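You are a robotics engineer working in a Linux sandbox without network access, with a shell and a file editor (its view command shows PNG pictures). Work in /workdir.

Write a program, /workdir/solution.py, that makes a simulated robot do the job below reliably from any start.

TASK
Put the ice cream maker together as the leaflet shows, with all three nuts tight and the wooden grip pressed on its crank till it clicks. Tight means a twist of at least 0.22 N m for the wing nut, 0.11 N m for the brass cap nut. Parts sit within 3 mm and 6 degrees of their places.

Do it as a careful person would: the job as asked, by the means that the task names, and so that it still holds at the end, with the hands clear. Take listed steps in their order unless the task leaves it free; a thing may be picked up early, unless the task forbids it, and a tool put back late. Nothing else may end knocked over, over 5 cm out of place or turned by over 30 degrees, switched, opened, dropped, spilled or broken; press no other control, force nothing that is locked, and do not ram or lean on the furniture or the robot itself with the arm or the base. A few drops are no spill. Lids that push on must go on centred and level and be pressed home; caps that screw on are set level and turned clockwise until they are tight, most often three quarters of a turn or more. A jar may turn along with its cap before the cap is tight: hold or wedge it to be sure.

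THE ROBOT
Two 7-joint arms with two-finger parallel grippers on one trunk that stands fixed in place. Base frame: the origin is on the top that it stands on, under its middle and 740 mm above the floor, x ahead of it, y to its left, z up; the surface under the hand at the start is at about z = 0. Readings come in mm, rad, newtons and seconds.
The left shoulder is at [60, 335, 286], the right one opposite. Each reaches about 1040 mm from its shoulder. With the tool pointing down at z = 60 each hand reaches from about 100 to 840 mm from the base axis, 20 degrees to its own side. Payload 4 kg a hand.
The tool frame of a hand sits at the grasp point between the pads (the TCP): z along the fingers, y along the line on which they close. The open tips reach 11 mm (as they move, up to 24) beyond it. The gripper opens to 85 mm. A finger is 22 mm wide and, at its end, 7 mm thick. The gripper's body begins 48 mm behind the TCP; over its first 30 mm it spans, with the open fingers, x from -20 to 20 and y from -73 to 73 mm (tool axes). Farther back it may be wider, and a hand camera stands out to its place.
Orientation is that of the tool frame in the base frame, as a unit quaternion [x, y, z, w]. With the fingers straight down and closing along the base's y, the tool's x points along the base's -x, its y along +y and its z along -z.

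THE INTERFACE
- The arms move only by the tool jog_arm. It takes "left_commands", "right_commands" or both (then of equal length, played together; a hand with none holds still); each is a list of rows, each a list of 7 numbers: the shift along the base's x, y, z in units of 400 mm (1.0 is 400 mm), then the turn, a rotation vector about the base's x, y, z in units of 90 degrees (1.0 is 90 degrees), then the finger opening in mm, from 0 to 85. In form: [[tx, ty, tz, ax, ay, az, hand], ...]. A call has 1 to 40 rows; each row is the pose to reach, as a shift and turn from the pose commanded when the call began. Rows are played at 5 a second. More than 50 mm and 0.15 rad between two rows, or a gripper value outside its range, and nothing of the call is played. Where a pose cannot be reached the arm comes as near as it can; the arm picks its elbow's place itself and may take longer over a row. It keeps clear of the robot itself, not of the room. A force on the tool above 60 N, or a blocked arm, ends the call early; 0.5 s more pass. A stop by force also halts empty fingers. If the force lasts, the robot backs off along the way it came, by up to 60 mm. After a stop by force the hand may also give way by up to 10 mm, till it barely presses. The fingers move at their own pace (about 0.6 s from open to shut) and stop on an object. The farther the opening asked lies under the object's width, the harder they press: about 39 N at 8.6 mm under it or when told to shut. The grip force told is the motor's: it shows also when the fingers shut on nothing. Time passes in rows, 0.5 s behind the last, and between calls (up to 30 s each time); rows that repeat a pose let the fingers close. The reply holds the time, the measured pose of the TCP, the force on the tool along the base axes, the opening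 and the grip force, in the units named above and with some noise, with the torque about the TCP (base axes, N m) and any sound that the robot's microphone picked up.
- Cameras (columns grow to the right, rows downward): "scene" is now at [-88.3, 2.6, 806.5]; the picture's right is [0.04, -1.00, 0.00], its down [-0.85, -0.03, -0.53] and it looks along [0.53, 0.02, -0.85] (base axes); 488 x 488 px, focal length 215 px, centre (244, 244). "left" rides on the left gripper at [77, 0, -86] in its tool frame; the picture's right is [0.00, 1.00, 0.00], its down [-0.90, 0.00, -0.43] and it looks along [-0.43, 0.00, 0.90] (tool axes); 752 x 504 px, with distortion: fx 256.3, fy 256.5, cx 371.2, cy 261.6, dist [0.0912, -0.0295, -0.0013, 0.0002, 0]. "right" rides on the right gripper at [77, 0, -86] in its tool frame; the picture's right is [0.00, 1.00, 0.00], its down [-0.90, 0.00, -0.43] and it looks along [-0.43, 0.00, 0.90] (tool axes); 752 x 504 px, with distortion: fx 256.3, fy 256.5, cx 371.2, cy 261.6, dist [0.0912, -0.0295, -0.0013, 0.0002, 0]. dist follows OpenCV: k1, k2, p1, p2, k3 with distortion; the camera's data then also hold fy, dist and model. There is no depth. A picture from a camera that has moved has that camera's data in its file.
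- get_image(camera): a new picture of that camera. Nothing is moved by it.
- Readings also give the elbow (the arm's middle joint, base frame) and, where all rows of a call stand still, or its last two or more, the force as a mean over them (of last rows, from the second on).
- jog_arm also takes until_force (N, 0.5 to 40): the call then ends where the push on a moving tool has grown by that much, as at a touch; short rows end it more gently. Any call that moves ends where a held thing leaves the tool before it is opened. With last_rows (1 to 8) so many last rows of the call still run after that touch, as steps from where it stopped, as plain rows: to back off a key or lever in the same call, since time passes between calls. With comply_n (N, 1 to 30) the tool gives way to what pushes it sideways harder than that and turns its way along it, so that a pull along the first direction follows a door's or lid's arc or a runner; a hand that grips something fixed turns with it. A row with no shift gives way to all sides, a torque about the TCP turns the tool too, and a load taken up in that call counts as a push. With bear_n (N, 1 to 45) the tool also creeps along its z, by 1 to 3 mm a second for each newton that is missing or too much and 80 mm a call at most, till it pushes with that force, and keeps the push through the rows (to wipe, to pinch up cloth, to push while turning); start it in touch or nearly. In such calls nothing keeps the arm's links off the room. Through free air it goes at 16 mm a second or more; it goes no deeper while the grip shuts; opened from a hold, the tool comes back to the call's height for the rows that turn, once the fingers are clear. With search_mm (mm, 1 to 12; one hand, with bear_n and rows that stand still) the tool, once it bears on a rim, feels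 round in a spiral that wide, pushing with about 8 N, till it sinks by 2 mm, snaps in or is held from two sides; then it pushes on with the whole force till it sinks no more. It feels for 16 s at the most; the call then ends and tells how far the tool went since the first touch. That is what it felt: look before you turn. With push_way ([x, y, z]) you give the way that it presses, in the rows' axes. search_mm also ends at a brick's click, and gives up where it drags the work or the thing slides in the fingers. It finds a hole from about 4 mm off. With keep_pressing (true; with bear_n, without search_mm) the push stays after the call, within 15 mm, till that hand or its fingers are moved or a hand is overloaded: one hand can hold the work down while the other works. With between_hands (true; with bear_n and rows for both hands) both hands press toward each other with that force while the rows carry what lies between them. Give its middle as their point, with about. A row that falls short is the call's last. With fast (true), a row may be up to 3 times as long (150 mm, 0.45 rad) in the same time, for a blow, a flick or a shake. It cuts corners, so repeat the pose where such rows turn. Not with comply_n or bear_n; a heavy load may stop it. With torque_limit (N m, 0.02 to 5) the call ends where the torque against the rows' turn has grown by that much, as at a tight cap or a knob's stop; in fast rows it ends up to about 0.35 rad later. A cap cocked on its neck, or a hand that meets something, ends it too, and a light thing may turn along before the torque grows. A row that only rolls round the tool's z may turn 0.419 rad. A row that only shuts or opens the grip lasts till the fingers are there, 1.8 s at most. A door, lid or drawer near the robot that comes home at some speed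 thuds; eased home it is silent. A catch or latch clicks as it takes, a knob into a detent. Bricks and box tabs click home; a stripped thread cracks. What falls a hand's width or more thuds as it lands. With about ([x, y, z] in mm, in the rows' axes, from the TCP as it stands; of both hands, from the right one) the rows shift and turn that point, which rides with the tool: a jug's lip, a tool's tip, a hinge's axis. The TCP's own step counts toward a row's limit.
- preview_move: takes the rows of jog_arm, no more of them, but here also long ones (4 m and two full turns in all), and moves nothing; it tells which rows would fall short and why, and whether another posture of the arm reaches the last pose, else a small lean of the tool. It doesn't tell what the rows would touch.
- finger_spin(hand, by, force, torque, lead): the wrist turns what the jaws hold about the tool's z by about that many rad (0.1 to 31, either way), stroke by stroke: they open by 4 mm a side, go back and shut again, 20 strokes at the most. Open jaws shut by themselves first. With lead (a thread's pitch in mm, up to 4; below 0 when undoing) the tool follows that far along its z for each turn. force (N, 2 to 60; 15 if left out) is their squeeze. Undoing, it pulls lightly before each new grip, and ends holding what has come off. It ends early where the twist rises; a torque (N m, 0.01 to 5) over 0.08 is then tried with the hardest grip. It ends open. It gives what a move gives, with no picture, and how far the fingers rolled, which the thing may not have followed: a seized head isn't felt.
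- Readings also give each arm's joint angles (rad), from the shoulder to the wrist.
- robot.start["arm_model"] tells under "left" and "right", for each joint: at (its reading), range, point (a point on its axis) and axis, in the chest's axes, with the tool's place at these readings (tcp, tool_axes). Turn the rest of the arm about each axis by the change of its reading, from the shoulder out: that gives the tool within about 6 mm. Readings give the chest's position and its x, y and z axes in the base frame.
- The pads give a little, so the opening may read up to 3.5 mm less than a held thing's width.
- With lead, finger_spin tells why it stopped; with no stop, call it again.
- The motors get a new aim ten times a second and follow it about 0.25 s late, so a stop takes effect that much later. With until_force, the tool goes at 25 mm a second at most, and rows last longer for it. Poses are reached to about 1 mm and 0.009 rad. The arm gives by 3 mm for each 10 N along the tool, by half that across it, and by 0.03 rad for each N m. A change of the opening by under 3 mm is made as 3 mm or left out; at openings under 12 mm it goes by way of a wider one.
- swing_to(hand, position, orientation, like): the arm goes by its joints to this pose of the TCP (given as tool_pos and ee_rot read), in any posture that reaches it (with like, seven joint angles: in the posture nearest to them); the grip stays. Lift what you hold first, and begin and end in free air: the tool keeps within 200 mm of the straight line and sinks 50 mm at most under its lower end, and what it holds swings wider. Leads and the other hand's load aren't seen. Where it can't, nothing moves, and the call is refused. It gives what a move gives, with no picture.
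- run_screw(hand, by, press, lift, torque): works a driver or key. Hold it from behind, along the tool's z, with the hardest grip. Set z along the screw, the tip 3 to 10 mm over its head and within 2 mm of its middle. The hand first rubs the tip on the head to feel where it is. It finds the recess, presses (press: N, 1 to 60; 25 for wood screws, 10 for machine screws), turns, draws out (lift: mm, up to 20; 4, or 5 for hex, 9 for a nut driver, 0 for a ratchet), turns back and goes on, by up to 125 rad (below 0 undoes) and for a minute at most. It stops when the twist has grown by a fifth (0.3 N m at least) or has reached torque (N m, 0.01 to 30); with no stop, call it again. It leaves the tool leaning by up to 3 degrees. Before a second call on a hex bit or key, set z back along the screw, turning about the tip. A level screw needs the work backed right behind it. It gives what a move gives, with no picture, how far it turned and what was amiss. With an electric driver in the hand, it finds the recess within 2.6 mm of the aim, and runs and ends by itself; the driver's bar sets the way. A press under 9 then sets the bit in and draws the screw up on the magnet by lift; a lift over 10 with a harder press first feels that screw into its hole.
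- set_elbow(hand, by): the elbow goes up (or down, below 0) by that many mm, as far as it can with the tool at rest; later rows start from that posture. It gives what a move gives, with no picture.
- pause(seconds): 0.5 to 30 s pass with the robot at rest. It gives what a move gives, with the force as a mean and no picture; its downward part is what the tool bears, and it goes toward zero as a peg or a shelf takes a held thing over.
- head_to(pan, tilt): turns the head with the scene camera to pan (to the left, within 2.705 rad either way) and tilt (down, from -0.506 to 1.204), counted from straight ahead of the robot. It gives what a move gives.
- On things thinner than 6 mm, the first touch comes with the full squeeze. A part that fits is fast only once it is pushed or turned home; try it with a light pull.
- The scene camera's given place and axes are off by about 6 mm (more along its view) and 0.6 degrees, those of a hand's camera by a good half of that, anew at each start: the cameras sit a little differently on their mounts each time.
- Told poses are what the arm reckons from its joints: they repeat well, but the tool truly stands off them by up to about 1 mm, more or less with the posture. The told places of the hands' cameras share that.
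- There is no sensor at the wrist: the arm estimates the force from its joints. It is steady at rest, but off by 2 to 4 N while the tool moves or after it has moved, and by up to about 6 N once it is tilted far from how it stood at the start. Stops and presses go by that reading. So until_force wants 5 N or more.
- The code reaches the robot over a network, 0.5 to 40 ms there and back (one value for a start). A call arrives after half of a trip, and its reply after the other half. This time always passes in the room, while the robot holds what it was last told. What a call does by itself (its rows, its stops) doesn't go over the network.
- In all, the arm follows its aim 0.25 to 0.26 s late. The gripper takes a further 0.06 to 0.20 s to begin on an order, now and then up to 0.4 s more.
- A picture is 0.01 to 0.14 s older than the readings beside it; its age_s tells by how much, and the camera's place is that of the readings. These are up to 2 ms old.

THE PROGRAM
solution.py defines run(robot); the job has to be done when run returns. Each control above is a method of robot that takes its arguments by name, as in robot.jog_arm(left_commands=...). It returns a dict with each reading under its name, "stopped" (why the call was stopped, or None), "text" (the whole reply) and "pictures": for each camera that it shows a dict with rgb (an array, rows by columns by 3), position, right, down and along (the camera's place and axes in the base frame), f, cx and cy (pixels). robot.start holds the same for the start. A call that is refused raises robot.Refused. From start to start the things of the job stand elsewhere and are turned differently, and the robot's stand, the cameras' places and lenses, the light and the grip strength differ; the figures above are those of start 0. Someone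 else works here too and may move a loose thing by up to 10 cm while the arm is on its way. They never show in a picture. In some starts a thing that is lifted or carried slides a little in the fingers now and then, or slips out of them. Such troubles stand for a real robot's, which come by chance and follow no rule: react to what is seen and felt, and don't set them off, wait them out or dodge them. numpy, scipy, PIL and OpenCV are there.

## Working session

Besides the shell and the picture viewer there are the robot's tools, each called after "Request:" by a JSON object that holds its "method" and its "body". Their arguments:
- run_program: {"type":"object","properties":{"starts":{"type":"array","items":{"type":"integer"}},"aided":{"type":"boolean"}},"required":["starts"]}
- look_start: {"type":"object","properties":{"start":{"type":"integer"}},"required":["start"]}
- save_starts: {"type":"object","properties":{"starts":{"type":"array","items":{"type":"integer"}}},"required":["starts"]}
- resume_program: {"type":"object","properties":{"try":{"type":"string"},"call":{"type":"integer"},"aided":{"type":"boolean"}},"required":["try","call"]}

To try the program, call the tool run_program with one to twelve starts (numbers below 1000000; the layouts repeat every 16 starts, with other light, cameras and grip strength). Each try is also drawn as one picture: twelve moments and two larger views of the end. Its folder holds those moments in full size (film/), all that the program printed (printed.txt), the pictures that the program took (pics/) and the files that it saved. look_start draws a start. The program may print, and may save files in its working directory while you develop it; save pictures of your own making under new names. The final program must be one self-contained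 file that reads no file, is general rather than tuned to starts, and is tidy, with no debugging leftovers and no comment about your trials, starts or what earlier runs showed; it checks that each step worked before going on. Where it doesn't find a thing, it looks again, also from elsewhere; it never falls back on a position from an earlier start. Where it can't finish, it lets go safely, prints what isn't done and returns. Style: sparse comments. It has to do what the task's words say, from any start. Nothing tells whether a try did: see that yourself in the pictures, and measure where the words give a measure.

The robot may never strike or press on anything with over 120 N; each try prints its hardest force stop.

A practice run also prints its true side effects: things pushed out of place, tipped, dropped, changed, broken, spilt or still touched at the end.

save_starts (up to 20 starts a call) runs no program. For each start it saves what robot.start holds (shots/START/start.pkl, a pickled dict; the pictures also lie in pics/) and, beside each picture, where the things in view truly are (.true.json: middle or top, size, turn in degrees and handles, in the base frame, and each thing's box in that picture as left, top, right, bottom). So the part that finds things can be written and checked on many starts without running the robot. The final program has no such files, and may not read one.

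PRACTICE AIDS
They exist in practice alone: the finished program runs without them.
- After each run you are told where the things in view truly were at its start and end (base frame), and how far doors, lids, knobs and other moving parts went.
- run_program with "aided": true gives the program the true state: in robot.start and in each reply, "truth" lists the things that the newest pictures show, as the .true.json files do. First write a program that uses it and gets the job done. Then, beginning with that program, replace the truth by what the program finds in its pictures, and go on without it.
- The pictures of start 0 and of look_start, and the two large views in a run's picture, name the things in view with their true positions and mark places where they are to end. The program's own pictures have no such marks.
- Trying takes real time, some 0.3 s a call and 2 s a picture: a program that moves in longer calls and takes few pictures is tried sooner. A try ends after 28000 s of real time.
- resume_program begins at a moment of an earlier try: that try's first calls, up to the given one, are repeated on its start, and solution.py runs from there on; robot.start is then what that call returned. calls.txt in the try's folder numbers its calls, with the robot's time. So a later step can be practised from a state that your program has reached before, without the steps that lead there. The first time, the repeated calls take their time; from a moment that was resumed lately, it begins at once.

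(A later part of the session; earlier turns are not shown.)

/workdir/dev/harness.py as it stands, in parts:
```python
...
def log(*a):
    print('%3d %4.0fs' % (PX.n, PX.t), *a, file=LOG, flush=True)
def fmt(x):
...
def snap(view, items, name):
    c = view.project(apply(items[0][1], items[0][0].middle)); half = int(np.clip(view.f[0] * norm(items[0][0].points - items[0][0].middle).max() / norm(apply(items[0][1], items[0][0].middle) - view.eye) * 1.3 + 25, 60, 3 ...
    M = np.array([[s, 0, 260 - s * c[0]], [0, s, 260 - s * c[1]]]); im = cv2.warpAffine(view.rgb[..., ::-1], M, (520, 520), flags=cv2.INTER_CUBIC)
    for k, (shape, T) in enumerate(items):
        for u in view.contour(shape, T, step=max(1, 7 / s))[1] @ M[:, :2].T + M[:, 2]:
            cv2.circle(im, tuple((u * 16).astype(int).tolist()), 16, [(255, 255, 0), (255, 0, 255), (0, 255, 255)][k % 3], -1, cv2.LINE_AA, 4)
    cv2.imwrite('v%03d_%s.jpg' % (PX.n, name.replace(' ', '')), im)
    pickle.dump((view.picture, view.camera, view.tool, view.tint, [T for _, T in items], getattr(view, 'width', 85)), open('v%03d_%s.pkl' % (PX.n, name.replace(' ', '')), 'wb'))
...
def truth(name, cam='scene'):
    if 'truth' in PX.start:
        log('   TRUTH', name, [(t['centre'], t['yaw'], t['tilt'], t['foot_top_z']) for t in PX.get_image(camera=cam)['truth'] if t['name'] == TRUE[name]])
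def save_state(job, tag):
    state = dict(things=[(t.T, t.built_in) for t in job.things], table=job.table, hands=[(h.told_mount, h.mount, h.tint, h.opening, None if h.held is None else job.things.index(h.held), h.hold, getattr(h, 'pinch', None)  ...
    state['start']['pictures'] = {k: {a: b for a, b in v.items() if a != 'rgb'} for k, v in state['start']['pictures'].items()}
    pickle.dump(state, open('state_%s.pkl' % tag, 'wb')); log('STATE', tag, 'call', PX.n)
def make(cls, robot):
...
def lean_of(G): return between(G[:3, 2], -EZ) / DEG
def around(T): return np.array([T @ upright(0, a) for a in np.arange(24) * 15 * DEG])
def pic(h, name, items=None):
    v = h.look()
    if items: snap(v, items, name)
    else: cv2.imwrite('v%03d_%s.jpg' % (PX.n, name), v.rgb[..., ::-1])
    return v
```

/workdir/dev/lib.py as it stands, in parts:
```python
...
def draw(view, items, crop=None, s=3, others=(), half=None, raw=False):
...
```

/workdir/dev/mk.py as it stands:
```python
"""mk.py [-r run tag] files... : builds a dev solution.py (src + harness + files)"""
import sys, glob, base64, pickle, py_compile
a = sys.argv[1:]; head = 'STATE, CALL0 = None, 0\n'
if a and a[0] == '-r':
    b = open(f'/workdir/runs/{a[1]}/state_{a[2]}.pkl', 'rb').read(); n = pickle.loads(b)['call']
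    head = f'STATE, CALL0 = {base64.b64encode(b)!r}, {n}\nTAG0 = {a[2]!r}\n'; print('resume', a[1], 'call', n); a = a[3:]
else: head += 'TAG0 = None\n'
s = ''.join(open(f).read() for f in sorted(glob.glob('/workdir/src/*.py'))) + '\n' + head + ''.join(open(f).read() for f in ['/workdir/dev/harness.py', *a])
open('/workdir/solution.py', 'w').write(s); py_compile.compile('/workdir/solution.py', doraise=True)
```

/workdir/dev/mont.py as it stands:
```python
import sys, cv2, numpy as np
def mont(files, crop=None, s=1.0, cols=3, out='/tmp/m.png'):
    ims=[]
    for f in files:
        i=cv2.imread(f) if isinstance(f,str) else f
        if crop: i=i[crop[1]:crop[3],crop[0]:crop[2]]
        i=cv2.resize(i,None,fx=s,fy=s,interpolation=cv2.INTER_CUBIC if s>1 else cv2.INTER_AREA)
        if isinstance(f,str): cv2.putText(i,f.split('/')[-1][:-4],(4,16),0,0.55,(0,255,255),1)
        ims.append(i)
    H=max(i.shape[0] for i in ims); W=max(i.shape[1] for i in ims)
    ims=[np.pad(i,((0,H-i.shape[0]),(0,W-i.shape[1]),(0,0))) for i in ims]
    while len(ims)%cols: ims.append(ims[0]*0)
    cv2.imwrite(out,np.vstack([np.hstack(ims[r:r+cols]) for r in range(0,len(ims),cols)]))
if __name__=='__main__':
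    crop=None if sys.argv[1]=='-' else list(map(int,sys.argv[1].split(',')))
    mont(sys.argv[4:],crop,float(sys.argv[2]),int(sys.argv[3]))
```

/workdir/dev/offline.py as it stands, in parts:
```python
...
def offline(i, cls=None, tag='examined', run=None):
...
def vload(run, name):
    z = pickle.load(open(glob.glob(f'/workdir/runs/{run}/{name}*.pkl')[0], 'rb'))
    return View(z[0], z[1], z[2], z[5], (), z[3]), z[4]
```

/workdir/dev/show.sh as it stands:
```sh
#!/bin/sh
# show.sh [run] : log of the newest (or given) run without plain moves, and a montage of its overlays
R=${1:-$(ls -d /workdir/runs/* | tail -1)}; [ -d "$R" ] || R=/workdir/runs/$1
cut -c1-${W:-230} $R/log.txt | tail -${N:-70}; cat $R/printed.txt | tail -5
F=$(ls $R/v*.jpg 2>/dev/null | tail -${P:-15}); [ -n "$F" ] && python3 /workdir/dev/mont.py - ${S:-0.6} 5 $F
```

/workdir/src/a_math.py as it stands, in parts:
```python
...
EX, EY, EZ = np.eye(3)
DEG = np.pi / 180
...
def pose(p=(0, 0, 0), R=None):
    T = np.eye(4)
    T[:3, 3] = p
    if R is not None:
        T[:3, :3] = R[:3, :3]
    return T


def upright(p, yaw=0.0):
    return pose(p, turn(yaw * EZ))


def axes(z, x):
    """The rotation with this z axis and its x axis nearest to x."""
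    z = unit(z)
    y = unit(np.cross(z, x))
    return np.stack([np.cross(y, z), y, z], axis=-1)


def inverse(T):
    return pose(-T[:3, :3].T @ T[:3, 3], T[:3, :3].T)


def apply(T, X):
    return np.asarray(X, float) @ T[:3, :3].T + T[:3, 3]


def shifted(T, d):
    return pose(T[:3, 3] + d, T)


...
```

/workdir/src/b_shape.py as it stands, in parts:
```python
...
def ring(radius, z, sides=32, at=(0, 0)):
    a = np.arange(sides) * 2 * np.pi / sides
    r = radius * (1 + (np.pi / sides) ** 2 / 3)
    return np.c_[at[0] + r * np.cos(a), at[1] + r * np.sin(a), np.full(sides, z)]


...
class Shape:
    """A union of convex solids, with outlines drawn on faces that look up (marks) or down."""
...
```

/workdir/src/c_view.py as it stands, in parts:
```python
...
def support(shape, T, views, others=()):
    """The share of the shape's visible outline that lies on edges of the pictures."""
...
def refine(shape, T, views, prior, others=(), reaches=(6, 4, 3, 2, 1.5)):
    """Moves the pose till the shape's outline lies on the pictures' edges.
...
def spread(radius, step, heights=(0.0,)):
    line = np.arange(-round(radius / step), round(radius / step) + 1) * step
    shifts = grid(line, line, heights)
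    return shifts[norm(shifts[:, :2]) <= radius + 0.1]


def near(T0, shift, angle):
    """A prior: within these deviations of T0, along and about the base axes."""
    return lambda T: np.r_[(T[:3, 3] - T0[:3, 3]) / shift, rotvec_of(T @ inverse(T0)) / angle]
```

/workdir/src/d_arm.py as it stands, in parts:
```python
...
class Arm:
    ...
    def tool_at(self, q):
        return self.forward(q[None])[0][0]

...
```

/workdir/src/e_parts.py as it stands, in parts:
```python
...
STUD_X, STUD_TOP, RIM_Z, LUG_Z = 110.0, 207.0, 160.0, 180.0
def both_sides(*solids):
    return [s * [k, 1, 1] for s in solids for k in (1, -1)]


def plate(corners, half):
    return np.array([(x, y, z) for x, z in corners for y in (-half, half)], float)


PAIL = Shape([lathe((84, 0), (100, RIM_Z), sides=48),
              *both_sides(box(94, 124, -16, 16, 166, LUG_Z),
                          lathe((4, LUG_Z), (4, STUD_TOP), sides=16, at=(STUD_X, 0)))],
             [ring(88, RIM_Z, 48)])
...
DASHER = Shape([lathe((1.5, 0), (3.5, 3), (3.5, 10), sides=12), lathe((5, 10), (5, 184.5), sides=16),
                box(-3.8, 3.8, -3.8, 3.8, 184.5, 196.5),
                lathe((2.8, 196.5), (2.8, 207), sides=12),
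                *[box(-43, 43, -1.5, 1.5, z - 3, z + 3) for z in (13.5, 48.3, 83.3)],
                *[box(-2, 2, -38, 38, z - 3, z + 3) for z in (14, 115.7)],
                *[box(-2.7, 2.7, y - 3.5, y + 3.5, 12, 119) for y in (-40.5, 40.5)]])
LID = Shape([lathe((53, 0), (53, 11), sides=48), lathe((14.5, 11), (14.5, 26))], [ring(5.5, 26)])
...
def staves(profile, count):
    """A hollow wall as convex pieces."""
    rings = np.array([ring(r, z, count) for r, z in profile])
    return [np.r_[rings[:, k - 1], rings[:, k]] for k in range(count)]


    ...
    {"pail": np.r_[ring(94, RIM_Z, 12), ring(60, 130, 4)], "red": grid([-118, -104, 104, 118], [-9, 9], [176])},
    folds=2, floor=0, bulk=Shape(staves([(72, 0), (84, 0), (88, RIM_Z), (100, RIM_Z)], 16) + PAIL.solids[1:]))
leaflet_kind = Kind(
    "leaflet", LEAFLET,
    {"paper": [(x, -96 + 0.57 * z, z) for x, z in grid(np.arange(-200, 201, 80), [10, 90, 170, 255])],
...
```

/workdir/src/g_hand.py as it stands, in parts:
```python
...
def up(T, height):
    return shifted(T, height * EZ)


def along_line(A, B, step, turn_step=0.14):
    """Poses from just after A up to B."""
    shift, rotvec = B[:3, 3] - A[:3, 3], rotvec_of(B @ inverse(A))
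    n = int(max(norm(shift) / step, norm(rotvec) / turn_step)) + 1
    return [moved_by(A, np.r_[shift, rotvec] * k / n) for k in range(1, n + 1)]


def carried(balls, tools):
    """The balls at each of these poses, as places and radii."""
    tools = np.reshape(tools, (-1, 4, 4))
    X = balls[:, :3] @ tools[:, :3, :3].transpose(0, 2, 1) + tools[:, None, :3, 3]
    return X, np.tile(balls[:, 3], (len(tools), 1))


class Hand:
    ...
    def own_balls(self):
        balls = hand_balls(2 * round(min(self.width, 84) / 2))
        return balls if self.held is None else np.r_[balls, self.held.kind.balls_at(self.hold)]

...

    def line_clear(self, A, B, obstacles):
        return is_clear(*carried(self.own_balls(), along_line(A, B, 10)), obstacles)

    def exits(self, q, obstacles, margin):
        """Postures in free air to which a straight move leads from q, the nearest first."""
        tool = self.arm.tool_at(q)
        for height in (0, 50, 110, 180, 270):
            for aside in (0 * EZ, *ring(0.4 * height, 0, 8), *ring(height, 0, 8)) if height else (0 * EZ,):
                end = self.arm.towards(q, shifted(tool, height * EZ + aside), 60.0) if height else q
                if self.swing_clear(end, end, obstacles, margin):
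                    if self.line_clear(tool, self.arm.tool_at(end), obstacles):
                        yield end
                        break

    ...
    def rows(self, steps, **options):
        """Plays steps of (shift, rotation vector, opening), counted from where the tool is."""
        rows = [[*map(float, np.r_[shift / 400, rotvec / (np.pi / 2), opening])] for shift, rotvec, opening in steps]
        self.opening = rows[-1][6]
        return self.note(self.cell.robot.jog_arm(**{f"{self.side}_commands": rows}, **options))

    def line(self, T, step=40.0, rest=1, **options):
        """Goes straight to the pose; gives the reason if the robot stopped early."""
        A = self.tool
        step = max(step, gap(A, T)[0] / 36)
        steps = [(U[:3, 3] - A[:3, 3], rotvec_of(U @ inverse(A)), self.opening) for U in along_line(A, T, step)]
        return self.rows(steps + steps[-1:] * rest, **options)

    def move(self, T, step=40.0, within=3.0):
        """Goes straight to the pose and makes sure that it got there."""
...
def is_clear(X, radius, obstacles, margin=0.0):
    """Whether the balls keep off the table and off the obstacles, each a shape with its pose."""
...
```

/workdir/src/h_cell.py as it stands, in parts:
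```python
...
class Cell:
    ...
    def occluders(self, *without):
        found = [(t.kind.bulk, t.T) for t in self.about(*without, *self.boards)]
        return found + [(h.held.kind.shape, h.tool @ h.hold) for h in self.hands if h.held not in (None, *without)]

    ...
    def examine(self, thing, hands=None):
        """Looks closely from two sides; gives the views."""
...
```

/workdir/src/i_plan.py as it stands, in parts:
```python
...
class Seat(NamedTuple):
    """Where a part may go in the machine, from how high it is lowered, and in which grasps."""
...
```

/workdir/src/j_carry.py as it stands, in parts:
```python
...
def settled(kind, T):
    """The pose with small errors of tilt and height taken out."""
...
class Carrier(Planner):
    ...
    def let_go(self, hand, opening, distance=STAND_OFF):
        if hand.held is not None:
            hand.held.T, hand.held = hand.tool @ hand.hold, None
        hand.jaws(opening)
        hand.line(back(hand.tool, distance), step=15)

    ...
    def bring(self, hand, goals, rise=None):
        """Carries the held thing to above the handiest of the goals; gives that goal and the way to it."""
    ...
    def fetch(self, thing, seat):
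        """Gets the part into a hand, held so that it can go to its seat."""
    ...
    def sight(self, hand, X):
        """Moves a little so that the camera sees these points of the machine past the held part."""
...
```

```bash
cd /workdir && N=24 P=5 S=0.7 dev/show.sh
```

```text
 74  158s study dasher -> [2] [285.6 109.4  43. ] z[ 0.92  -0.373 -0.116] yaw 75.5 like 0.83 0.83 
 74  158s plan dasher -> [5] left cost 5.5 lean 41/-19 pinch [  0.   0. 168.] w10 at [ 0.   0.  12.9] final 
 82  194s study dasher -> [3] [286.  109.4  44.1] z[ 0.92  -0.377 -0.108] yaw 74.7 like 0.83 0.80 0.79 
 82  194s pinpoint dasher -> None [285.1 109.5  43.6] z[ 0.918 -0.379 -0.114] yaw 75.1 
 84  199s      jog_arm l {'until_force': 8} [447.8, 46.3, 34.9] F [-0.1, 0.4, 0.1] Mz 0.29 w 29.5  
 88  202s check_hold -> . dasher pinch at [-0.2 -0.  13.5] axis [-0.868 -0.002 -0.496] w 9.6 sup 0.92 
 88  202s pick dasher -> True  
 89  207s REFUSED swing_to it found no way there; nothing moved
 89  207s REFUSED swing_to it found no way there; nothing moved
 89  207s REFUSED swing_to it found no way there; nothing moved
 92  216s REFUSED swing_to it found no way there; nothing moved
 98  228s check_hold -> . dasher pinch at [-0.   0.1 13. ] axis [-0.867 -0.001 -0.497] w 9.6 sup 0.89 
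 98  228s pinpoint pail -> None [365.5 -68.    0.1] z[-0.006  0.002  1.   ] yaw 43.3 
 99  228s    TRUTH pail [([364.0, -67.0, 104.0], -137.0, 0, [0.0, 207.0])]
102  231s check_hold -> . dasher pinch at [ 0.   0.1 12.8] axis [-0.867 -0.001 -0.498] w 9.6 sup 0.90 
104  232s    TRUTH dasher [([365.0, -68.0, 272.0], -123.0, 1, [168.0, 376.0])]
105  238s      jog_arm l {'until_force': 7} [352.5, -68.0, 217.2] F [-2.8, -0.7, -2.1] Mz 0.25 w 9.6  
105  238s STATE dasher_in call 105
106  244s      jog_arm l {'until_force': 6} [353.4, -67.5, 193.9] F [-1.0, 1.0, 0.6] Mz -0.14 w 9.6 row 27 (left hand): the force on the tool changed by as much as was asked; 's line, as far along as the tool g 
106  244s dasher [365.3 -67.9  19.6] z[-0.005  0.001  1.   ] yaw 58.4
107  244s    TRUTH dasher [([365.0, -68.0, 123.0], -122.0, 0, [20.0, 227.0])]
110  248s    TRUTH dasher [([366.0, -72.0, 123.0], -122.0, 2, [17.0, 229.0])]
112  248s STATE dasher call 112
119  265s    TRUTH dasher [([366.0, -72.0, 123.0], -122.0, 2, [17.0, 229.0])]
```

View /tmp/m.png

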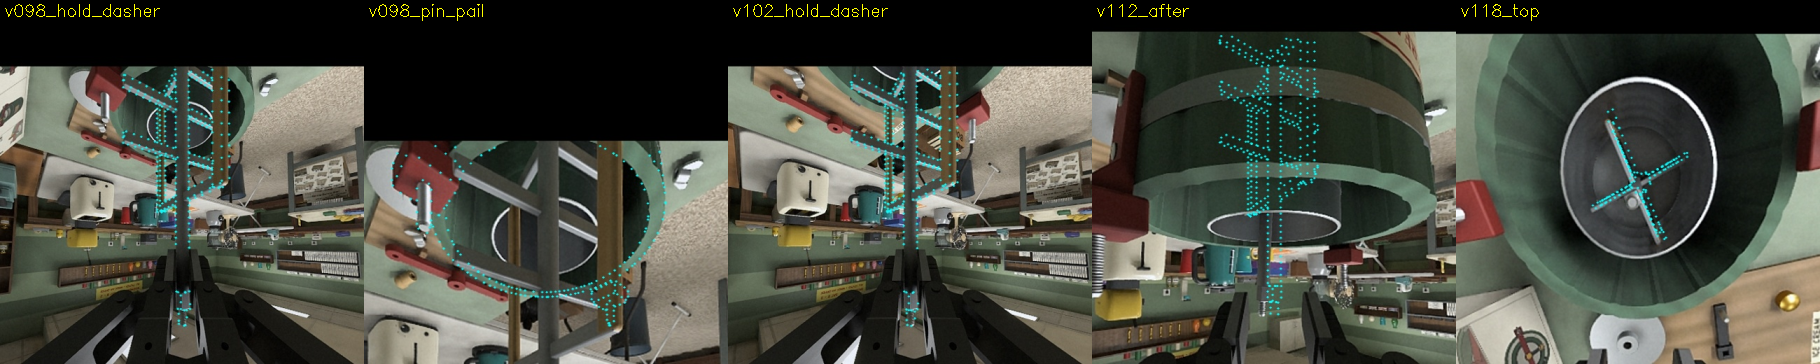

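```bash
cd /workdir
cat > /tmp/xc.py <<'EOF'
def run(robot):
    c = make(Carrier, robot)
    try: go(c)
    except Exception: log(traceback.format_exc()[-600:])
def find_shaft(c, view, reach=10):
    h = [h for h in c.hands if h.held]; others = c.occluders(c.dasher)
    foot = apply(c.pail.T, [0, 0, 19.5])
    starts = [pose(foot, axes(o + 207 * EZ, c.dasher.T[:3, 0])) for o in spread(reach, 1.5)]
    T = max(starts, key=lambda T: support(DASHER, T, [view], others))
    c.dasher.T = refine(DASHER, T, [view], near(T, np.array([1.5, 1.5, 0.3]), np.array([0.03, 0.03, 0.1])), others, (3, 2, 1.5))
    snap(view, [(DASHER, c.dasher.T)], 'shaft'); top = apply(c.dasher.T, [0, 0, 207]); log('shaft', fmt(c.dasher.T), 'top', top, support(DASHER, c.dasher.T, [view], others))
    return top
def still(h, n=3, **kw): return h.rows([(0 * EZ, 0 * EZ, h.opening)] * n, **kw)
def where(h): log('   held at', fmt(h.tool @ h.hold))
EOF
cat > /tmp/x8.py <<'EOF'
def go(c):
    at = lambda z, x=0: c.pail.T @ pose([x, 0, z])
    seat = Seat(around(at(154)), 95, lambda G, p: lean_of(G) < 20)
    h = c.fetch(c.lid, seat)
    goal, way = c.bring(h, seat.poses, seat.rise); P0 = c.pail.T; save_state(c, 'lid_held')
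    v = c.sight(h, apply(c.pail.T, np.r_[ring(10, 226, 8), ring(48, 161, 8)])); goal = c.pail.T @ inverse(P0) @ goal
    top = find_shaft(c, v); off = (top - goal[:3, 3]) * [1, 1, 0]
    tool = goal @ inverse(h.hold)
    h.move(up(shifted(tool, off), 85)); 
    if h.line(up(shifted(tool, off), 50), step=3, until_force=6): return
    h.line(up(tool, 16), step=3, until_force=8); truth('lid'); truth('dasher')
    h.line(up(tool, -8), step=1, until_force=6); where(h); truth('lid')
    for f in (12, 20, 30):
        still(h, 8, bear_n=f); where(h); truth('lid'); truth('can')
    c.let_go(h, way.opening, 80); c.lid.built_in = True; truth('lid'); truth('dasher')
    pic(h, 'after', [(LID, c.lid.T)]); save_state(c, 'lid')
EOF
python3 dev/mk.py -r 019_start28 dasher /tmp/xc.py /tmp/x8.py
```

```text
resume 019_start28 call 112
```

Request:
{"method": "resume_program", "body": {"try": "019_start28", "call": 112, "aided": true}}

```text
start 28: the program ran to its end; ended at 322 s after 33 calls; force stops 0; side effects: ic lid is still touched; picture: runs/020_start28/film.png
truly, at the start (base frame, mm): ice cream pail middle [364.0, -68.0, 104.0], turned -138.0 degrees; cream can middle [169.0, 82.0, 81.0], turned 141.0 degrees; dasher middle [381.0, 71.0, 32.0], turned -105.0 degrees; can lid middle [461.0, -243.0, 21.0], turned 138.0 degrees; cross frame middle [651.0, -262.0, 29.0], turned -135.0 degrees; crank arm middle [569.0, -163.0, 26.0], turned 135.0 degrees; wing nut middle [467.0, 109.0, 8.0], turned 171.0 degrees; wing nut middle [548.0, -287.0, 16.0], turned 4.0 degrees; brass cap nut middle [608.0, -82.0, 18.0], turned -180.0 degrees; crank grip middle [676.0, -382.0, 12.0], turned 117.0 degrees; ice cream parts board middle [590.0, -202.0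, 9.0], turned 135.0 degrees; ice cream maker leaflet middle [388.0, -464.0, 133.0], turned 133.0 degrees; ice cream parts board middle [217.0, 185.0, 9.0], turned 138.0 degrees
truly, at the end (base frame, mm): ice cream pail middle [364.0, -67.0, 104.0], turned -137.0 degrees; cream can middle [365.0, -68.0, 89.0], turned 64.0 degrees; dasher middle [298.0, -91.0, 176.0], turned -134.0 degrees; can lid middle [358.0, -72.0, 220.0], turned -167.0 degrees; cross frame middle [651.0, -262.0, 29.0], turned -135.0 degrees; crank arm middle [569.0, -163.0, 26.0], turned 135.0 degrees; wing nut middle [548.0, -287.0, 16.0], turned 4.0 degrees; brass cap nut middle [608.0, -82.0, 18.0], turned -180.0 degrees; crank grip middle [676.0, -382.0, 12.0], turned 117.0 degrees; ice cream parts board middle [590.0, -202.0, 9.0], turned 135.0 degrees; ice cream parts board middle [217.0, 185.0, 9.0], turned 138.0 degrees; ice cream maker leaflet middle [388.0, -464.0, 133.0], turned 133.0 degrees
```

```bash
cd /workdir && N=34 P=5 S=0.7 dev/show.sh
```

```text
118  250s study lid -> [1] [ 461.5 -243.8    9.9] z[-0.026  0.009  1.   ] yaw 3.9 like 0.95 
123  264s study lid -> [2] [ 461.  -243.3    8.3] z[-0.001  0.015  1.   ] yaw 3.9 like 0.95 0.88 
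123  264s plan lid -> [5] right cost 0.9 lean 0/0 pinch [ 0.  0. 19.] w29 at [ 0.   0.  17.6] final (2.6s)
131  301s study lid -> [3] [ 461.4 -243.6    9.4] z[-0.001 -0.011  1.   ] yaw 3.9 like 0.95 0.85 0.90 
131  301s pinpoint lid -> None [ 461.5 -243.     8.4] z[ 0.001 -0.012  1.   ] yaw 3.9 
133  305s      jog_arm r {'until_force': 8} [461.5, -243.2, 44.5] F [0.8, 0.6, 0.3] Mz -0.07 w 48.7  
137  309s check_hold -> . lid pinch at [ 0.8  0.1 16. ] axis [-0.012  0.007 -1.   ] w 27.6 sup 0.91 
137  309s pick lid -> True  
140  314s STATE lid_held call 140
143  317s check_hold -> . lid pinch at [ 1.1  0.2 17.9] axis [-0.014  0.005 -1.   ] w 27.6 sup 0.87 
143  317s pinpoint pail -> None [365.8 -68.2   0.3] z[-0.002  0.009  1.   ] yaw 43.3 
143  317s shaft [366.4 -68.   19.8] z[-0.036 -0.024  0.999] yaw 60.3 top [358.9 -73.  226.6] 0.34086013292382716
145  322s      jog_arm r {'until_force': 6} [358.5, -71.5, 245.8] F [0.1, 0.1, 0.0] Mz -0.07 w 27.6 row 13 (right hand): the force on the tool changed by as much as was asked; 's line, as far along as the tool  
```

View /tmp/m.png

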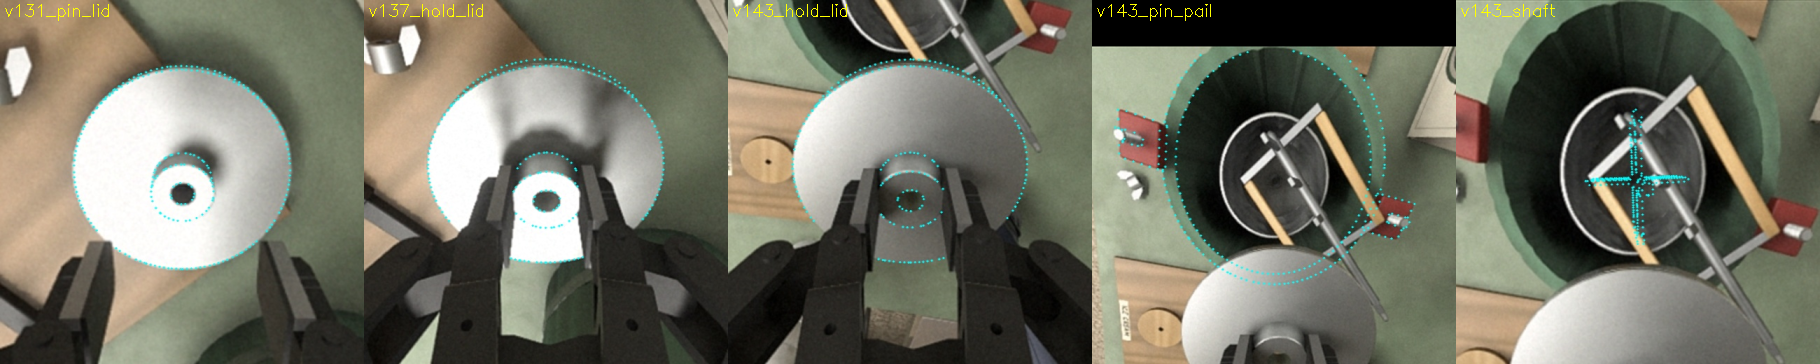

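```bash
cd /workdir && ls runs/020_start28/film | head -20; python3 dev/mont.py 150,120,400,330 1.5 4 $(ls runs/020_start28/film/*.png | head -12); sed -n '108,132p' runs/020_start28/calls.txt | tr '\n' ';'
```

```text
00_138s.png
01_146s.png
02_172s.png
03_190s.png
04_202s.png
05_216s.png
06_240s.png
07_253s.png
08_268s.png
09_284s.png
10_317s.png
11_322s.png
108 238.0 s jog_arm;109 239.7 s jog_arm;110 239.7 s get_image;111 240.4 s jog_arm;112 240.5 s get_image;113 242.2 s jog_arm;114 246.4 s swing_to;115 248.1 s jog_arm;116 249.8 s jog_arm;117 250.5 s jog_arm;118 250.5 s get_image;119 253.2 s jog_arm;120 261.3 s swing_to;121 263.3 s jog_arm;122 264.0 s jog_arm;123 264.1 s get_image;124 268.1 s jog_arm;125 276.3 s swing_to;126 284.5 s swing_to;127 298.0 s swing_to;128 299.1 s jog_arm;129 300.6 s jog_arm;130 301.4 s jog_arm;131 301.4 s get_image;132 302.6 s jog_arm;
```

View /tmp/m.png

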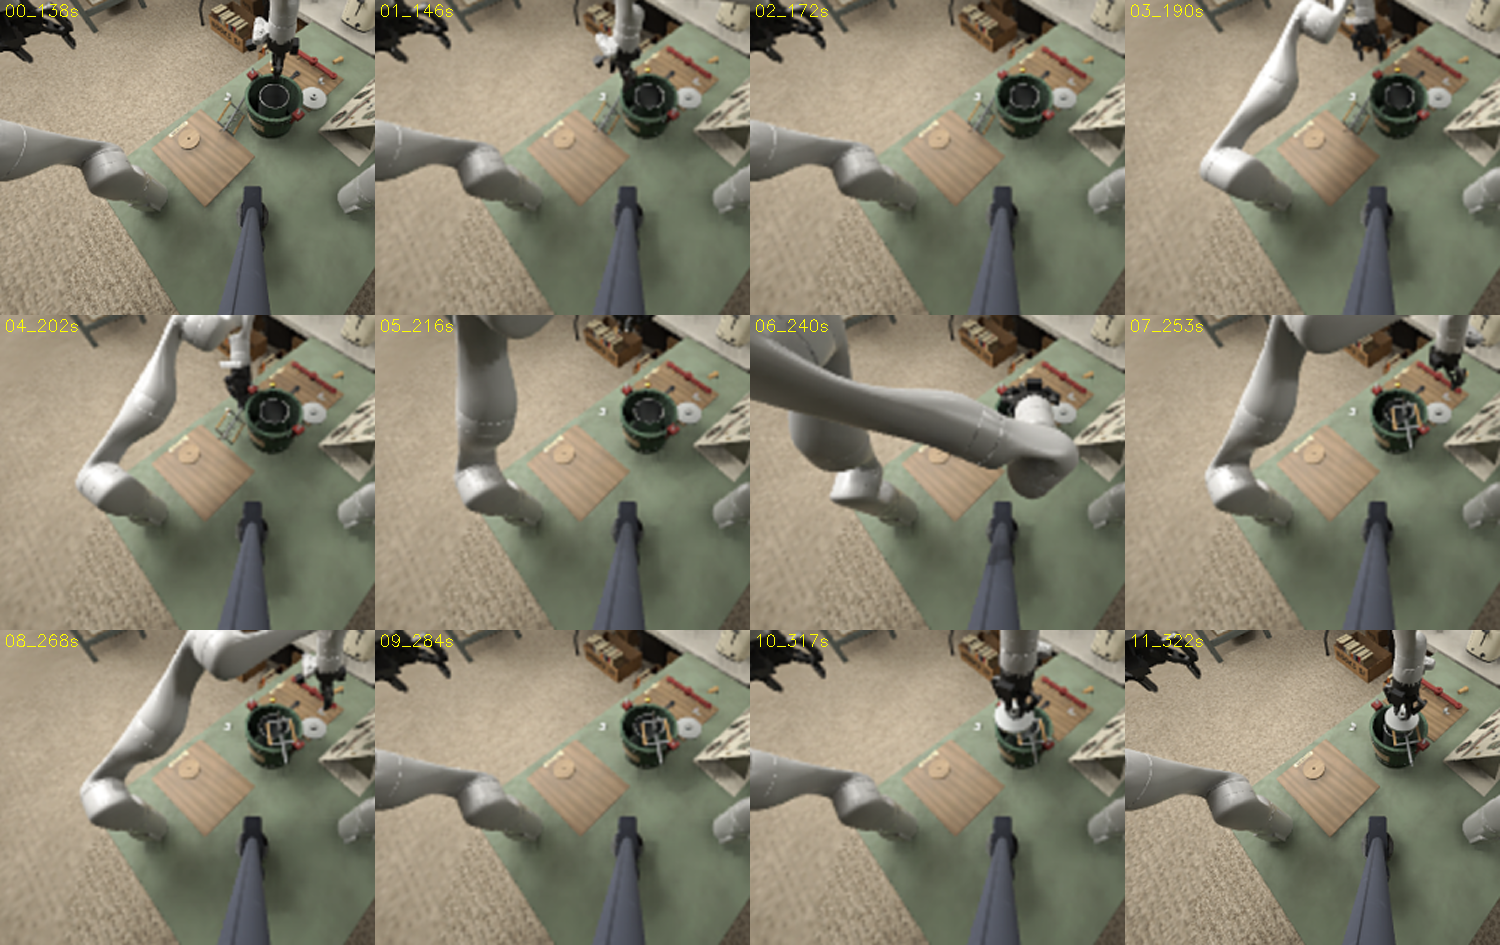

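```bash
cd /workdir && paste <(sed -n '60,114p' runs/019_start28/calls.txt) <(sed -n '60,114p' runs/020_start28/calls.txt) | awk '{printf "%s %s %s|%s %s; ", $1,$2,substr($4,1,3),$6,substr($8,1,3)}'; head -5 runs/020_start28/calls.txt; grep -n "REFUSED" runs/019_start28/calls.txt; ls runs/019_start28
```

```text
60 135.8 jog|135.8 jog; 61 137.2 jog|137.2 jog; 62 138.9 jog|138.9 jog; 63 138.3 get|138.3 get; 64 139.9 jog|139.9 jog; 65 142.1 swi|142.1 swi; 66 143.4 jog|143.4 jog; 67 145.1 jog|145.1 jog; 68 145.8 jog|145.8 jog; 69 145.8 get|145.8 get; 70 147.8 jog|147.8 jog; 71 156.2 swi|156.2 swi; 72 157.5 jog|157.5 jog; 73 158.2 jog|158.2 jog; 74 158.2 get|158.2 get; 75 160.2 jog|160.2 jog; 76 172.5 swi|172.5 swi; 77 181.5 swi|181.5 swi; 78 190.5 swi|190.5 swi; 79 191.8 jog|191.8 jog; 80 193.5 jog|193.5 jog; 81 194.2 jog|194.2 jog; 82 194.2 get|194.2 get; 83 195.9 jog|195.9 jog; 84 198.6 jog|198.6 jog; 85 200.1 jog|200.1 jog; 86 201.8 jog|201.8 jog; 87 202.5 jog|202.5 jog; 88 202.5 get|202.5 get; 89 206.6 jog|206.6 jog; 90 209.7 swi|209.7 swi; 91 212.0 swi|212.0 swi; 92 216.0 swi|216.0 swi; 93 220.0 swi|219.9 swi; 94 224.0 swi|223.9 swi; 95 225.7 jog|226.4 jog; 96 227.2 jog|227.9 jog; 97 227.9 jog|228.6 jog; 98 227.9 get|228.6 get; 99 228.6 get|229.3 get; 100 230.3 jog|230.8 jog; 101 231.0 jog|231.6 jog; 102 231.1 get|231.6 get; 103 232.5 jog|233.0 jog; 104 232.5 get|233.0 get; 105 238.4 jog|235.0 jog; 106 244.4 jog|236.5 jog; 107 244.4 get|236.5 get; 108 245.9 jog|238.0 jog; 109 247.6 jog|239.7 jog; 110 247.6 get|239.7 get; 111 248.3 jog|240.4 jog; 112 248.3 get|240.5 get; 113 250.2 jog|242.2 jog; 114 256.6 swi|246.4 swi; 1 0.9 s jog_arm
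2 1.9 s jog_arm
3 6.7 s swing_to
4 7.8 s jog_arm
5 9.4 s swing_to
calls.txt
film
film.png
log.txt
pics
printed.txt
solution.py
state_dasher.pkl
state_dasher_in.pkl
v069_dasher.jpg
v069_dasher.pkl
v074_dasher.jpg
v074_dasher.pkl
v082_dasher.jpg
v082_dasher.pkl
v082_pin_dasher.jpg
v082_pin_dasher.pkl
v088_hold_dasher.jpg
v088_hold_dasher.pkl
v098_hold_dasher.jpg
v098_hold_dasher.pkl
v098_pin_pail.jpg
v098_pin_pail.pkl
v102_hold_dasher.jpg
v102_hold_dasher.pkl
v112_after.jpg
v112_after.pkl
v118_top.jpg
v118_top.pkl
```

```bash
cd /workdir && cat > /tmp/t.py <<'EOF'
exec(open('/workdir/dev/offline.py').read())
P = upright([364.3, -68.2, 0], 42.7 * DEG)
mont([draw(vload('019_start28', n)[0], [(PAIL, P)], s=1) for n in ('v082_d', 'v112')], s=1, cols=2)
EOF
python3 /tmp/t.py
```

```text
(no output)
```

View /tmp/m.png

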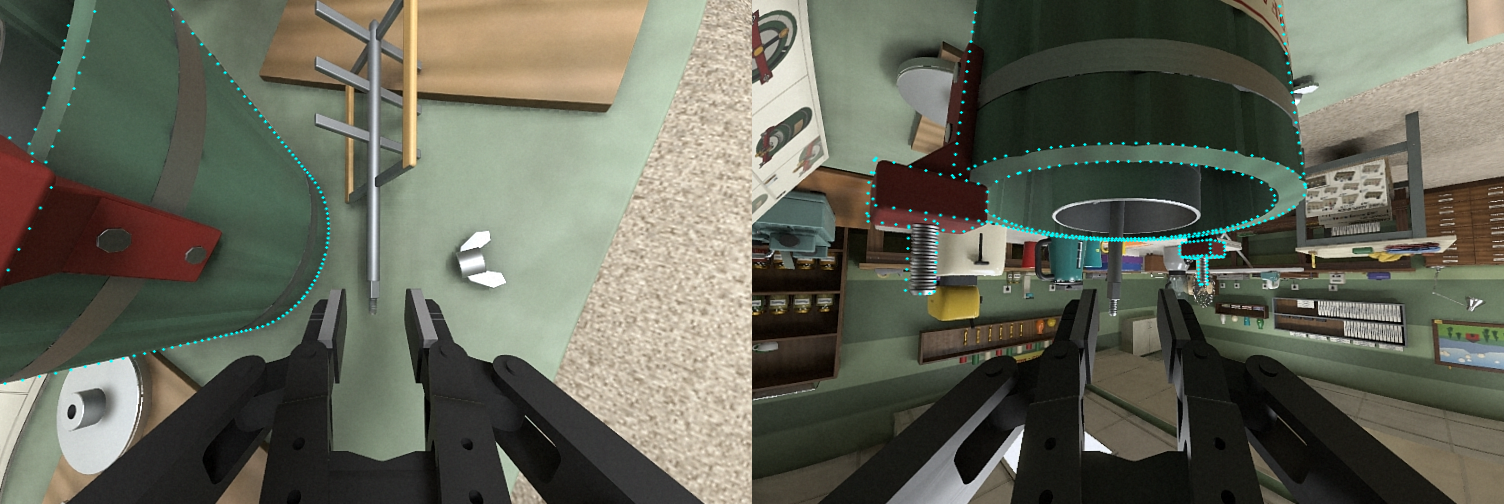

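```bash
cd /workdir && python3 - <<'EOF'
p='src/e_parts.py'; s=open(p).read()
s=s.replace("""    folds=2, floor=0, bulk=Shape(staves([(72, 0), (84, 0), (88, RIM_Z), (100, RIM_Z)], 16) + PAIL.solids[1:]))""",
"""    folds=2, floor=0,
    bulk=Shape(staves([(72, 0), (85, 0), (88, RIM_Z), (101, RIM_Z)], 16) + PAIL.solids[1:]
               + both_sides(plate([(90, 85), (99, 85), (116, 166), (98, 166)], 16))))""")
open(p,'w').write(s)
p='src/g_hand.py'; s=open(p).read()
s=s.replace('''    def line_clear(self, A, B, obstacles):
        return is_clear(*carried(self.own_balls(), along_line(A, B, 10)), obstacles)
''','''    def line_clear(self, A, B, obstacles, margin=0.0):
        """The margin is taken up over the first stretch of the way."""
        way = along_line(A, B, 10)
        X, radius = carried(self.own_balls(), way)
        return is_clear(X, radius + np.minimum(np.arange(len(way)) * 2.5, margin)[:, None], obstacles)
''')
s=s.replace("self.line_clear(tool, self.arm.tool_at(end), obstacles)","self.line_clear(tool, self.arm.tool_at(end), obstacles, margin / 2 - 10)")
open(p,'w').write(s)
EOF
cat >> /tmp/xc.py <<'EOF'
def do_can(c):
    views = c.examine(c.pail); c.pail.T = settled(pail_kind, c.pail.T)
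    seat = Seat(around(c.pail.T @ pose([0, 0, 16])), 170, lambda G, p: lean_of(G) < 20)
    h = c.fetch(c.can, seat)
    goal, way = c.bring(h, seat.poses, seat.rise); P0 = c.pail.T
    c.sight(h, apply(c.pail.T, ring(95, 160, 16))); goal = c.pail.T @ inverse(P0) @ goal
    tool = goal @ inverse(h.hold)
    h.move(up(tool, 170)); h.move(up(tool, 25)); h.line(up(tool, -4), step=2, until_force=7)
    where(h); c.let_go(h, way.opening); c.can.built_in = True; c.can.T = goal
    truth('can'); save_state(c, 'can')
def do_dasher(c):
    seat = Seat(around(c.pail.T @ pose([0, 0, 19.5])), 165, lambda G, p: p.point[2] > 150 and lean_of(G) < 65 and G[2, 0] < 0.01)
    h = c.fetch(c.dasher, seat)
    goal, way = c.bring(h, seat.poses, seat.rise); P0 = c.pail.T
    c.sight(h, apply(c.pail.T, ring(95, 160, 16))); goal = c.pail.T @ inverse(P0) @ goal; truth('pail')
    tool = goal @ inverse(h.hold)
    h.move(up(tool, 150)); truth('dasher'); 
    assert not h.line(up(tool, 15), step=5, until_force=7)
    h.line(up(tool, -8), step=1, until_force=6); where(h)
    c.let_go(h, way.opening); c.dasher.built_in = True; truth('dasher'); save_state(c, 'dasher')
def do_lid(c):
    seat = Seat(around(c.pail.T @ pose([0, 0, 154])), 95, lambda G, p: lean_of(G) < 20)
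    h = c.fetch(c.lid, seat)
    goal, way = c.bring(h, seat.poses, seat.rise); P0 = c.pail.T; save_state(c, 'lid_held')
    v = c.sight(h, apply(c.pail.T, np.r_[ring(10, 226, 8), ring(48, 161, 8)])); goal = c.pail.T @ inverse(P0) @ goal
    top = find_shaft(c, v); off = (top - goal[:3, 3]) * [1, 1, 0]
    tool = goal @ inverse(h.hold)
    h.move(up(shifted(tool, off), 85)); 
    assert not h.line(up(shifted(tool, off), 50), step=3, until_force=6)
    h.line(up(tool, 16), step=3, until_force=8); truth('lid'); truth('dasher')
    h.line(up(tool, -8), step=1, until_force=6); where(h); truth('lid')
    for f in (12, 20, 30):
        still(h, 8, bear_n=f); where(h); truth('lid')
    c.let_go(h, way.opening, 80); c.lid.built_in = True; truth('lid'); truth('dasher')
    pic(h, 'after', [(LID, c.lid.T)]); save_state(c, 'lid')
EOF
cat > /tmp/x8.py <<'EOF'
def go(c):
    do_can(c); do_dasher(c); do_lid(c)
EOF
python3 dev/mk.py -r 015_start26 survey /tmp/xc.py /tmp/x8.py
```

```text
resume 015_start26 call 31
```

Request:
{"method": "resume_program", "body": {"try": "015_start26", "call": 31, "aided": true}}

```text
start 26: the program ran to its end; ended at 366 s after 133 calls; force stops 0; side effects: none; picture: runs/021_start26/film.png
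truly, at the start (base frame, mm): ice cream pail middle [311.0, -170.0, 104.0], turned 135.0 degrees; cream can middle [135.0, -48.0, 78.0], turned 133.0 degrees; dasher middle [330.0, 24.0, 32.0], turned 75.0 degrees; can lid middle [498.0, -294.0, 21.0], turned 135.0 degrees; cross frame middle [674.0, -339.0, 29.0], turned 44.0 degrees; crank arm middle [569.0, -234.0, 26.0], turned 135.0 degrees; wing nut middle [721.0, -374.0, 8.0], turned 110.0 degrees; wing nut middle [655.0, -130.0, 16.0], turned 25.0 degrees; brass cap nut middle [534.0, -43.0, 10.0], turned -162.0 degrees; crank grip middle [717.0, -167.0, 16.0], turned 45.0 degrees; ice cream maker leaflet middle [370.0, -550.0, 133.0], turned 139.0 degrees
truly, at the end (base frame, mm): ice cream pail middle [311.0, -170.0, 104.0], turned 135.0 degrees; cream can middle [312.0, -170.0, 89.0], turned -94.0 degrees; dasher middle [312.0, -171.0, 123.0], turned -120.0 degrees; can lid middle [311.0, -171.0, 166.0], turned -120.0 degrees; cross frame middle [674.0, -339.0, 29.0], turned 44.0 degrees; crank arm middle [569.0, -234.0, 26.0], turned 135.0 degrees; brass cap nut middle [534.0, -43.0, 10.0], turned -162.0 degrees; crank grip middle [717.0, -167.0, 16.0], turned 45.0 degrees; ice cream parts board middle [590.0, -272.0, 9.0], turned 135.0 degrees; ice cream parts board middle [217.0, 113.0, 9.0], turned 135.0 degrees; ice cream maker leaflet middle [370.0, -550.0, 133.0], turned 139.0 degrees
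```

```bash
cd /workdir && W=190 N=100 P=5 S=0.7 dev/show.sh | grep -v study
```

```text
 46  126s plan can -> [5] left cost 0.1 lean 7/-2 pinch [ 34.8 -34.8 135. ] w2 at [ 0.   0.  12.8] final 
 55  152s pinpoint can -> None [139.5 -41.6   6.1] z[-0.087 -0.091  0.992] yaw -12.2 
 57  156s      jog_arm l {'until_force': 8} [153.7, -95.9, 151.4] F [0.2, -1.0, 1.6] Mz 0.15 w 22.4  
 61  160s check_hold -> . can pinch at [-0.5  0.4 13.7] axis [-0.007 -0.008 -1.   ] w 3.2 sup 0.90 
 61  160s pick can -> True  
 62  163s REFUSED swing_to it found no way there; nothing moved
 63  170s REFUSED swing_to it found no way there; nothing moved
 69  181s check_hold -> . can pinch at [-0.4  0.7 13.5] axis [-0.007 -0.009 -1.   ] w 3.2 sup 0.88 
 69  181s pinpoint pail -> None [ 311.4 -170.9    0.1] z[-0.005  0.005  1.   ] yaw -45.0 
 72  189s      jog_arm l {'until_force': 7} [322.7, -123.3, 164.6] F [0.4, -1.3, -2.0] Mz 0.04 w 3.6 row 16 (left hand): the force on the tool changed by as much as was asked; 's line, as fa
 72  189s    held at [ 311.4 -170.9   16.2] z[-0.004  0.003  1.   ] yaw 120.4
 75  193s    TRUTH can [([311.0, -170.0, 89.0], -94.0, 0, [16.0, 161.0])]
 75  193s STATE can call 75
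 86  225s plan dasher -> [5] right cost 2.4 lean 45/-1 pinch [  0.   0. 168.] w10 at [ 0.  -0.  12.9] final 
 95  257s pinpoint dasher -> None [427.6  -4.1  32.8] z[-0.967  0.253  0.005] yaw -104.4 
 97  261s      jog_arm r {'until_force': 8} [256.3, 40.2, 42.9] F [-0.4, -1.3, 1.8] Mz 0.34 w 29.6  
101  265s check_hold -> . dasher pinch at [-0.2  0.2 15.4] axis [-0.706  0.009 -0.708] w 10.0 sup 0.90 
101  265s pick dasher -> True  
107  280s check_hold -> . dasher pinch at [-0.6  0.2 16. ] axis [-0.709  0.001 -0.706] w 10.0 sup 0.87 
107  280s pinpoint pail -> None [ 311.  -171.2    0.1] z[0.001 0.003 1.   ] yaw -44.7 
108  280s    TRUTH pail [([311.0, -170.0, 104.0], 135.0, 0, [0.0, 207.0])]
110  283s    TRUTH dasher [([311.0, -172.0, 274.0], -120.0, 0, [170.0, 377.0])]
111  289s      jog_arm r {'until_force': 7} [308.2, -159.3, 213.5] F [0.7, -1.2, -0.8] Mz 0.12 w 10.0  
112  294s      jog_arm r {'until_force': 6} [308.4, -158.8, 197.8] F [-1.3, -0.1, 0.2] Mz 0.36 w 10.0 row 20 (right hand): the force on the tool changed by as much as was asked; 's line, as 
112  294s    held at [ 311.7 -170.6   19. ] z[-0.002  0.002  1.   ] yaw 60.4
115  297s    TRUTH dasher [([312.0, -170.0, 123.0], -119.0, 0, [20.0, 227.0])]
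115  297s STATE dasher call 115
125  314s plan lid -> [5] right cost 1.1 lean 0/0 pinch [ 0.  0. 19.] w29 at [ 0.   0.  17.6] final (3.1s)
131  324s pinpoint lid -> None [ 497.7 -293.2    8.4] z[ 0.004 -0.014  1.   ] yaw 9.2 
133  328s      jog_arm r {'until_force': 8} [497.9, -293.8, 45.5] F [-0.4, -0.7, 1.3] Mz 0.12 w 49.1  
137  332s check_hold -> . lid pinch at [ 0.9  0.1 17.1] axis [-0.01   0.005 -1.   ] w 29.2 sup 0.91 
137  332s pick lid -> True  
140  340s STATE lid_held call 140
143  342s check_hold -> . lid pinch at [ 1.2 -0.4 17.1] axis [-0.007 -0.009 -1.   ] w 29.2 sup 0.90 
143  342s pinpoint pail -> None [ 309.8 -170.3    0.3] z[ 0.004 -0.001  1.   ] yaw -45.0 
143  342s shaft [ 310.1 -171.1   19.8] z[0.01  0.001 1.   ] yaw 60.7 top [ 312.1 -170.8  226.8] 0.8110159139118303
145  348s      jog_arm r {'until_force': 6} [311.5, -172.0, 240.7] F [-0.3, -0.7, -0.8] Mz 0.03 w 29.2  
146  351s      jog_arm r {'until_force': 8} [309.5, -171.6, 206.2] F [0.0, 0.0, 0.1] Mz 0.17 w 29.2  
147  351s    TRUTH lid [([309.0, -172.0, 182.0], -129.0, 1, [168.0, 196.0])]
148  351s    TRUTH dasher [([310.0, -172.0, 123.0], -119.0, 1, [19.0, 228.0])]
149  355s      jog_arm r {'until_force': 6} [310.5, -171.1, 191.9] F [0.3, 0.4, 0.9] Mz 0.12 w 27.5 row 18 (right hand): the force on the tool changed by as much as was asked; 's line, as fa
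149  355s    held at [ 311.1 -170.2  155.8] z[ 0.008 -0.003  1.   ] yaw 105.1
150  355s    TRUTH lid [([310.0, -171.0, 167.0], -119.0, 2, [153.0, 182.0])]
151  357s      jog_arm r {'bear_n': 12} [310.7, -170.8, 190.3] F [0.4, -0.8, 10.1] Mz 0.02 w 27.5  
151  357s    held at [ 311.5 -170.1  154.2] z[0.003 0.005 1.   ] yaw 104.9
152  357s    TRUTH lid [([310.0, -171.0, 166.0], -119.0, 0, [153.0, 179.0])]
153  360s      jog_arm r {'bear_n': 20} [310.8, -170.7, 190.3] F [-1.4, -2.1, 17.6] Mz 0.04 w 27.5  
153  360s    held at [ 311.6 -170.   154.2] z[0.003 0.003 1.   ] yaw 105.1
154  360s    TRUTH lid [([310.0, -171.0, 166.0], -119.0, 0, [153.0, 179.0])]
155  362s      jog_arm r {'bear_n': 30} [311.1, -170.6, 188.9] F [-2.6, -3.9, 29.0] Mz 0.15 w 27.5  
155  362s    held at [ 312.1 -169.7  152.8] z[-0.002 -0.002  1.   ] yaw 105.1
156  362s    TRUTH lid [([311.0, -171.0, 166.0], -120.0, 0, [153.0, 179.0])]
159  366s    TRUTH lid [([311.0, -171.0, 166.0], -120.0, 0, [153.0, 179.0])]
160  366s    TRUTH dasher [([312.0, -171.0, 123.0], -120.0, 0, [20.0, 227.0])]
162  366s STATE lid call 162
```

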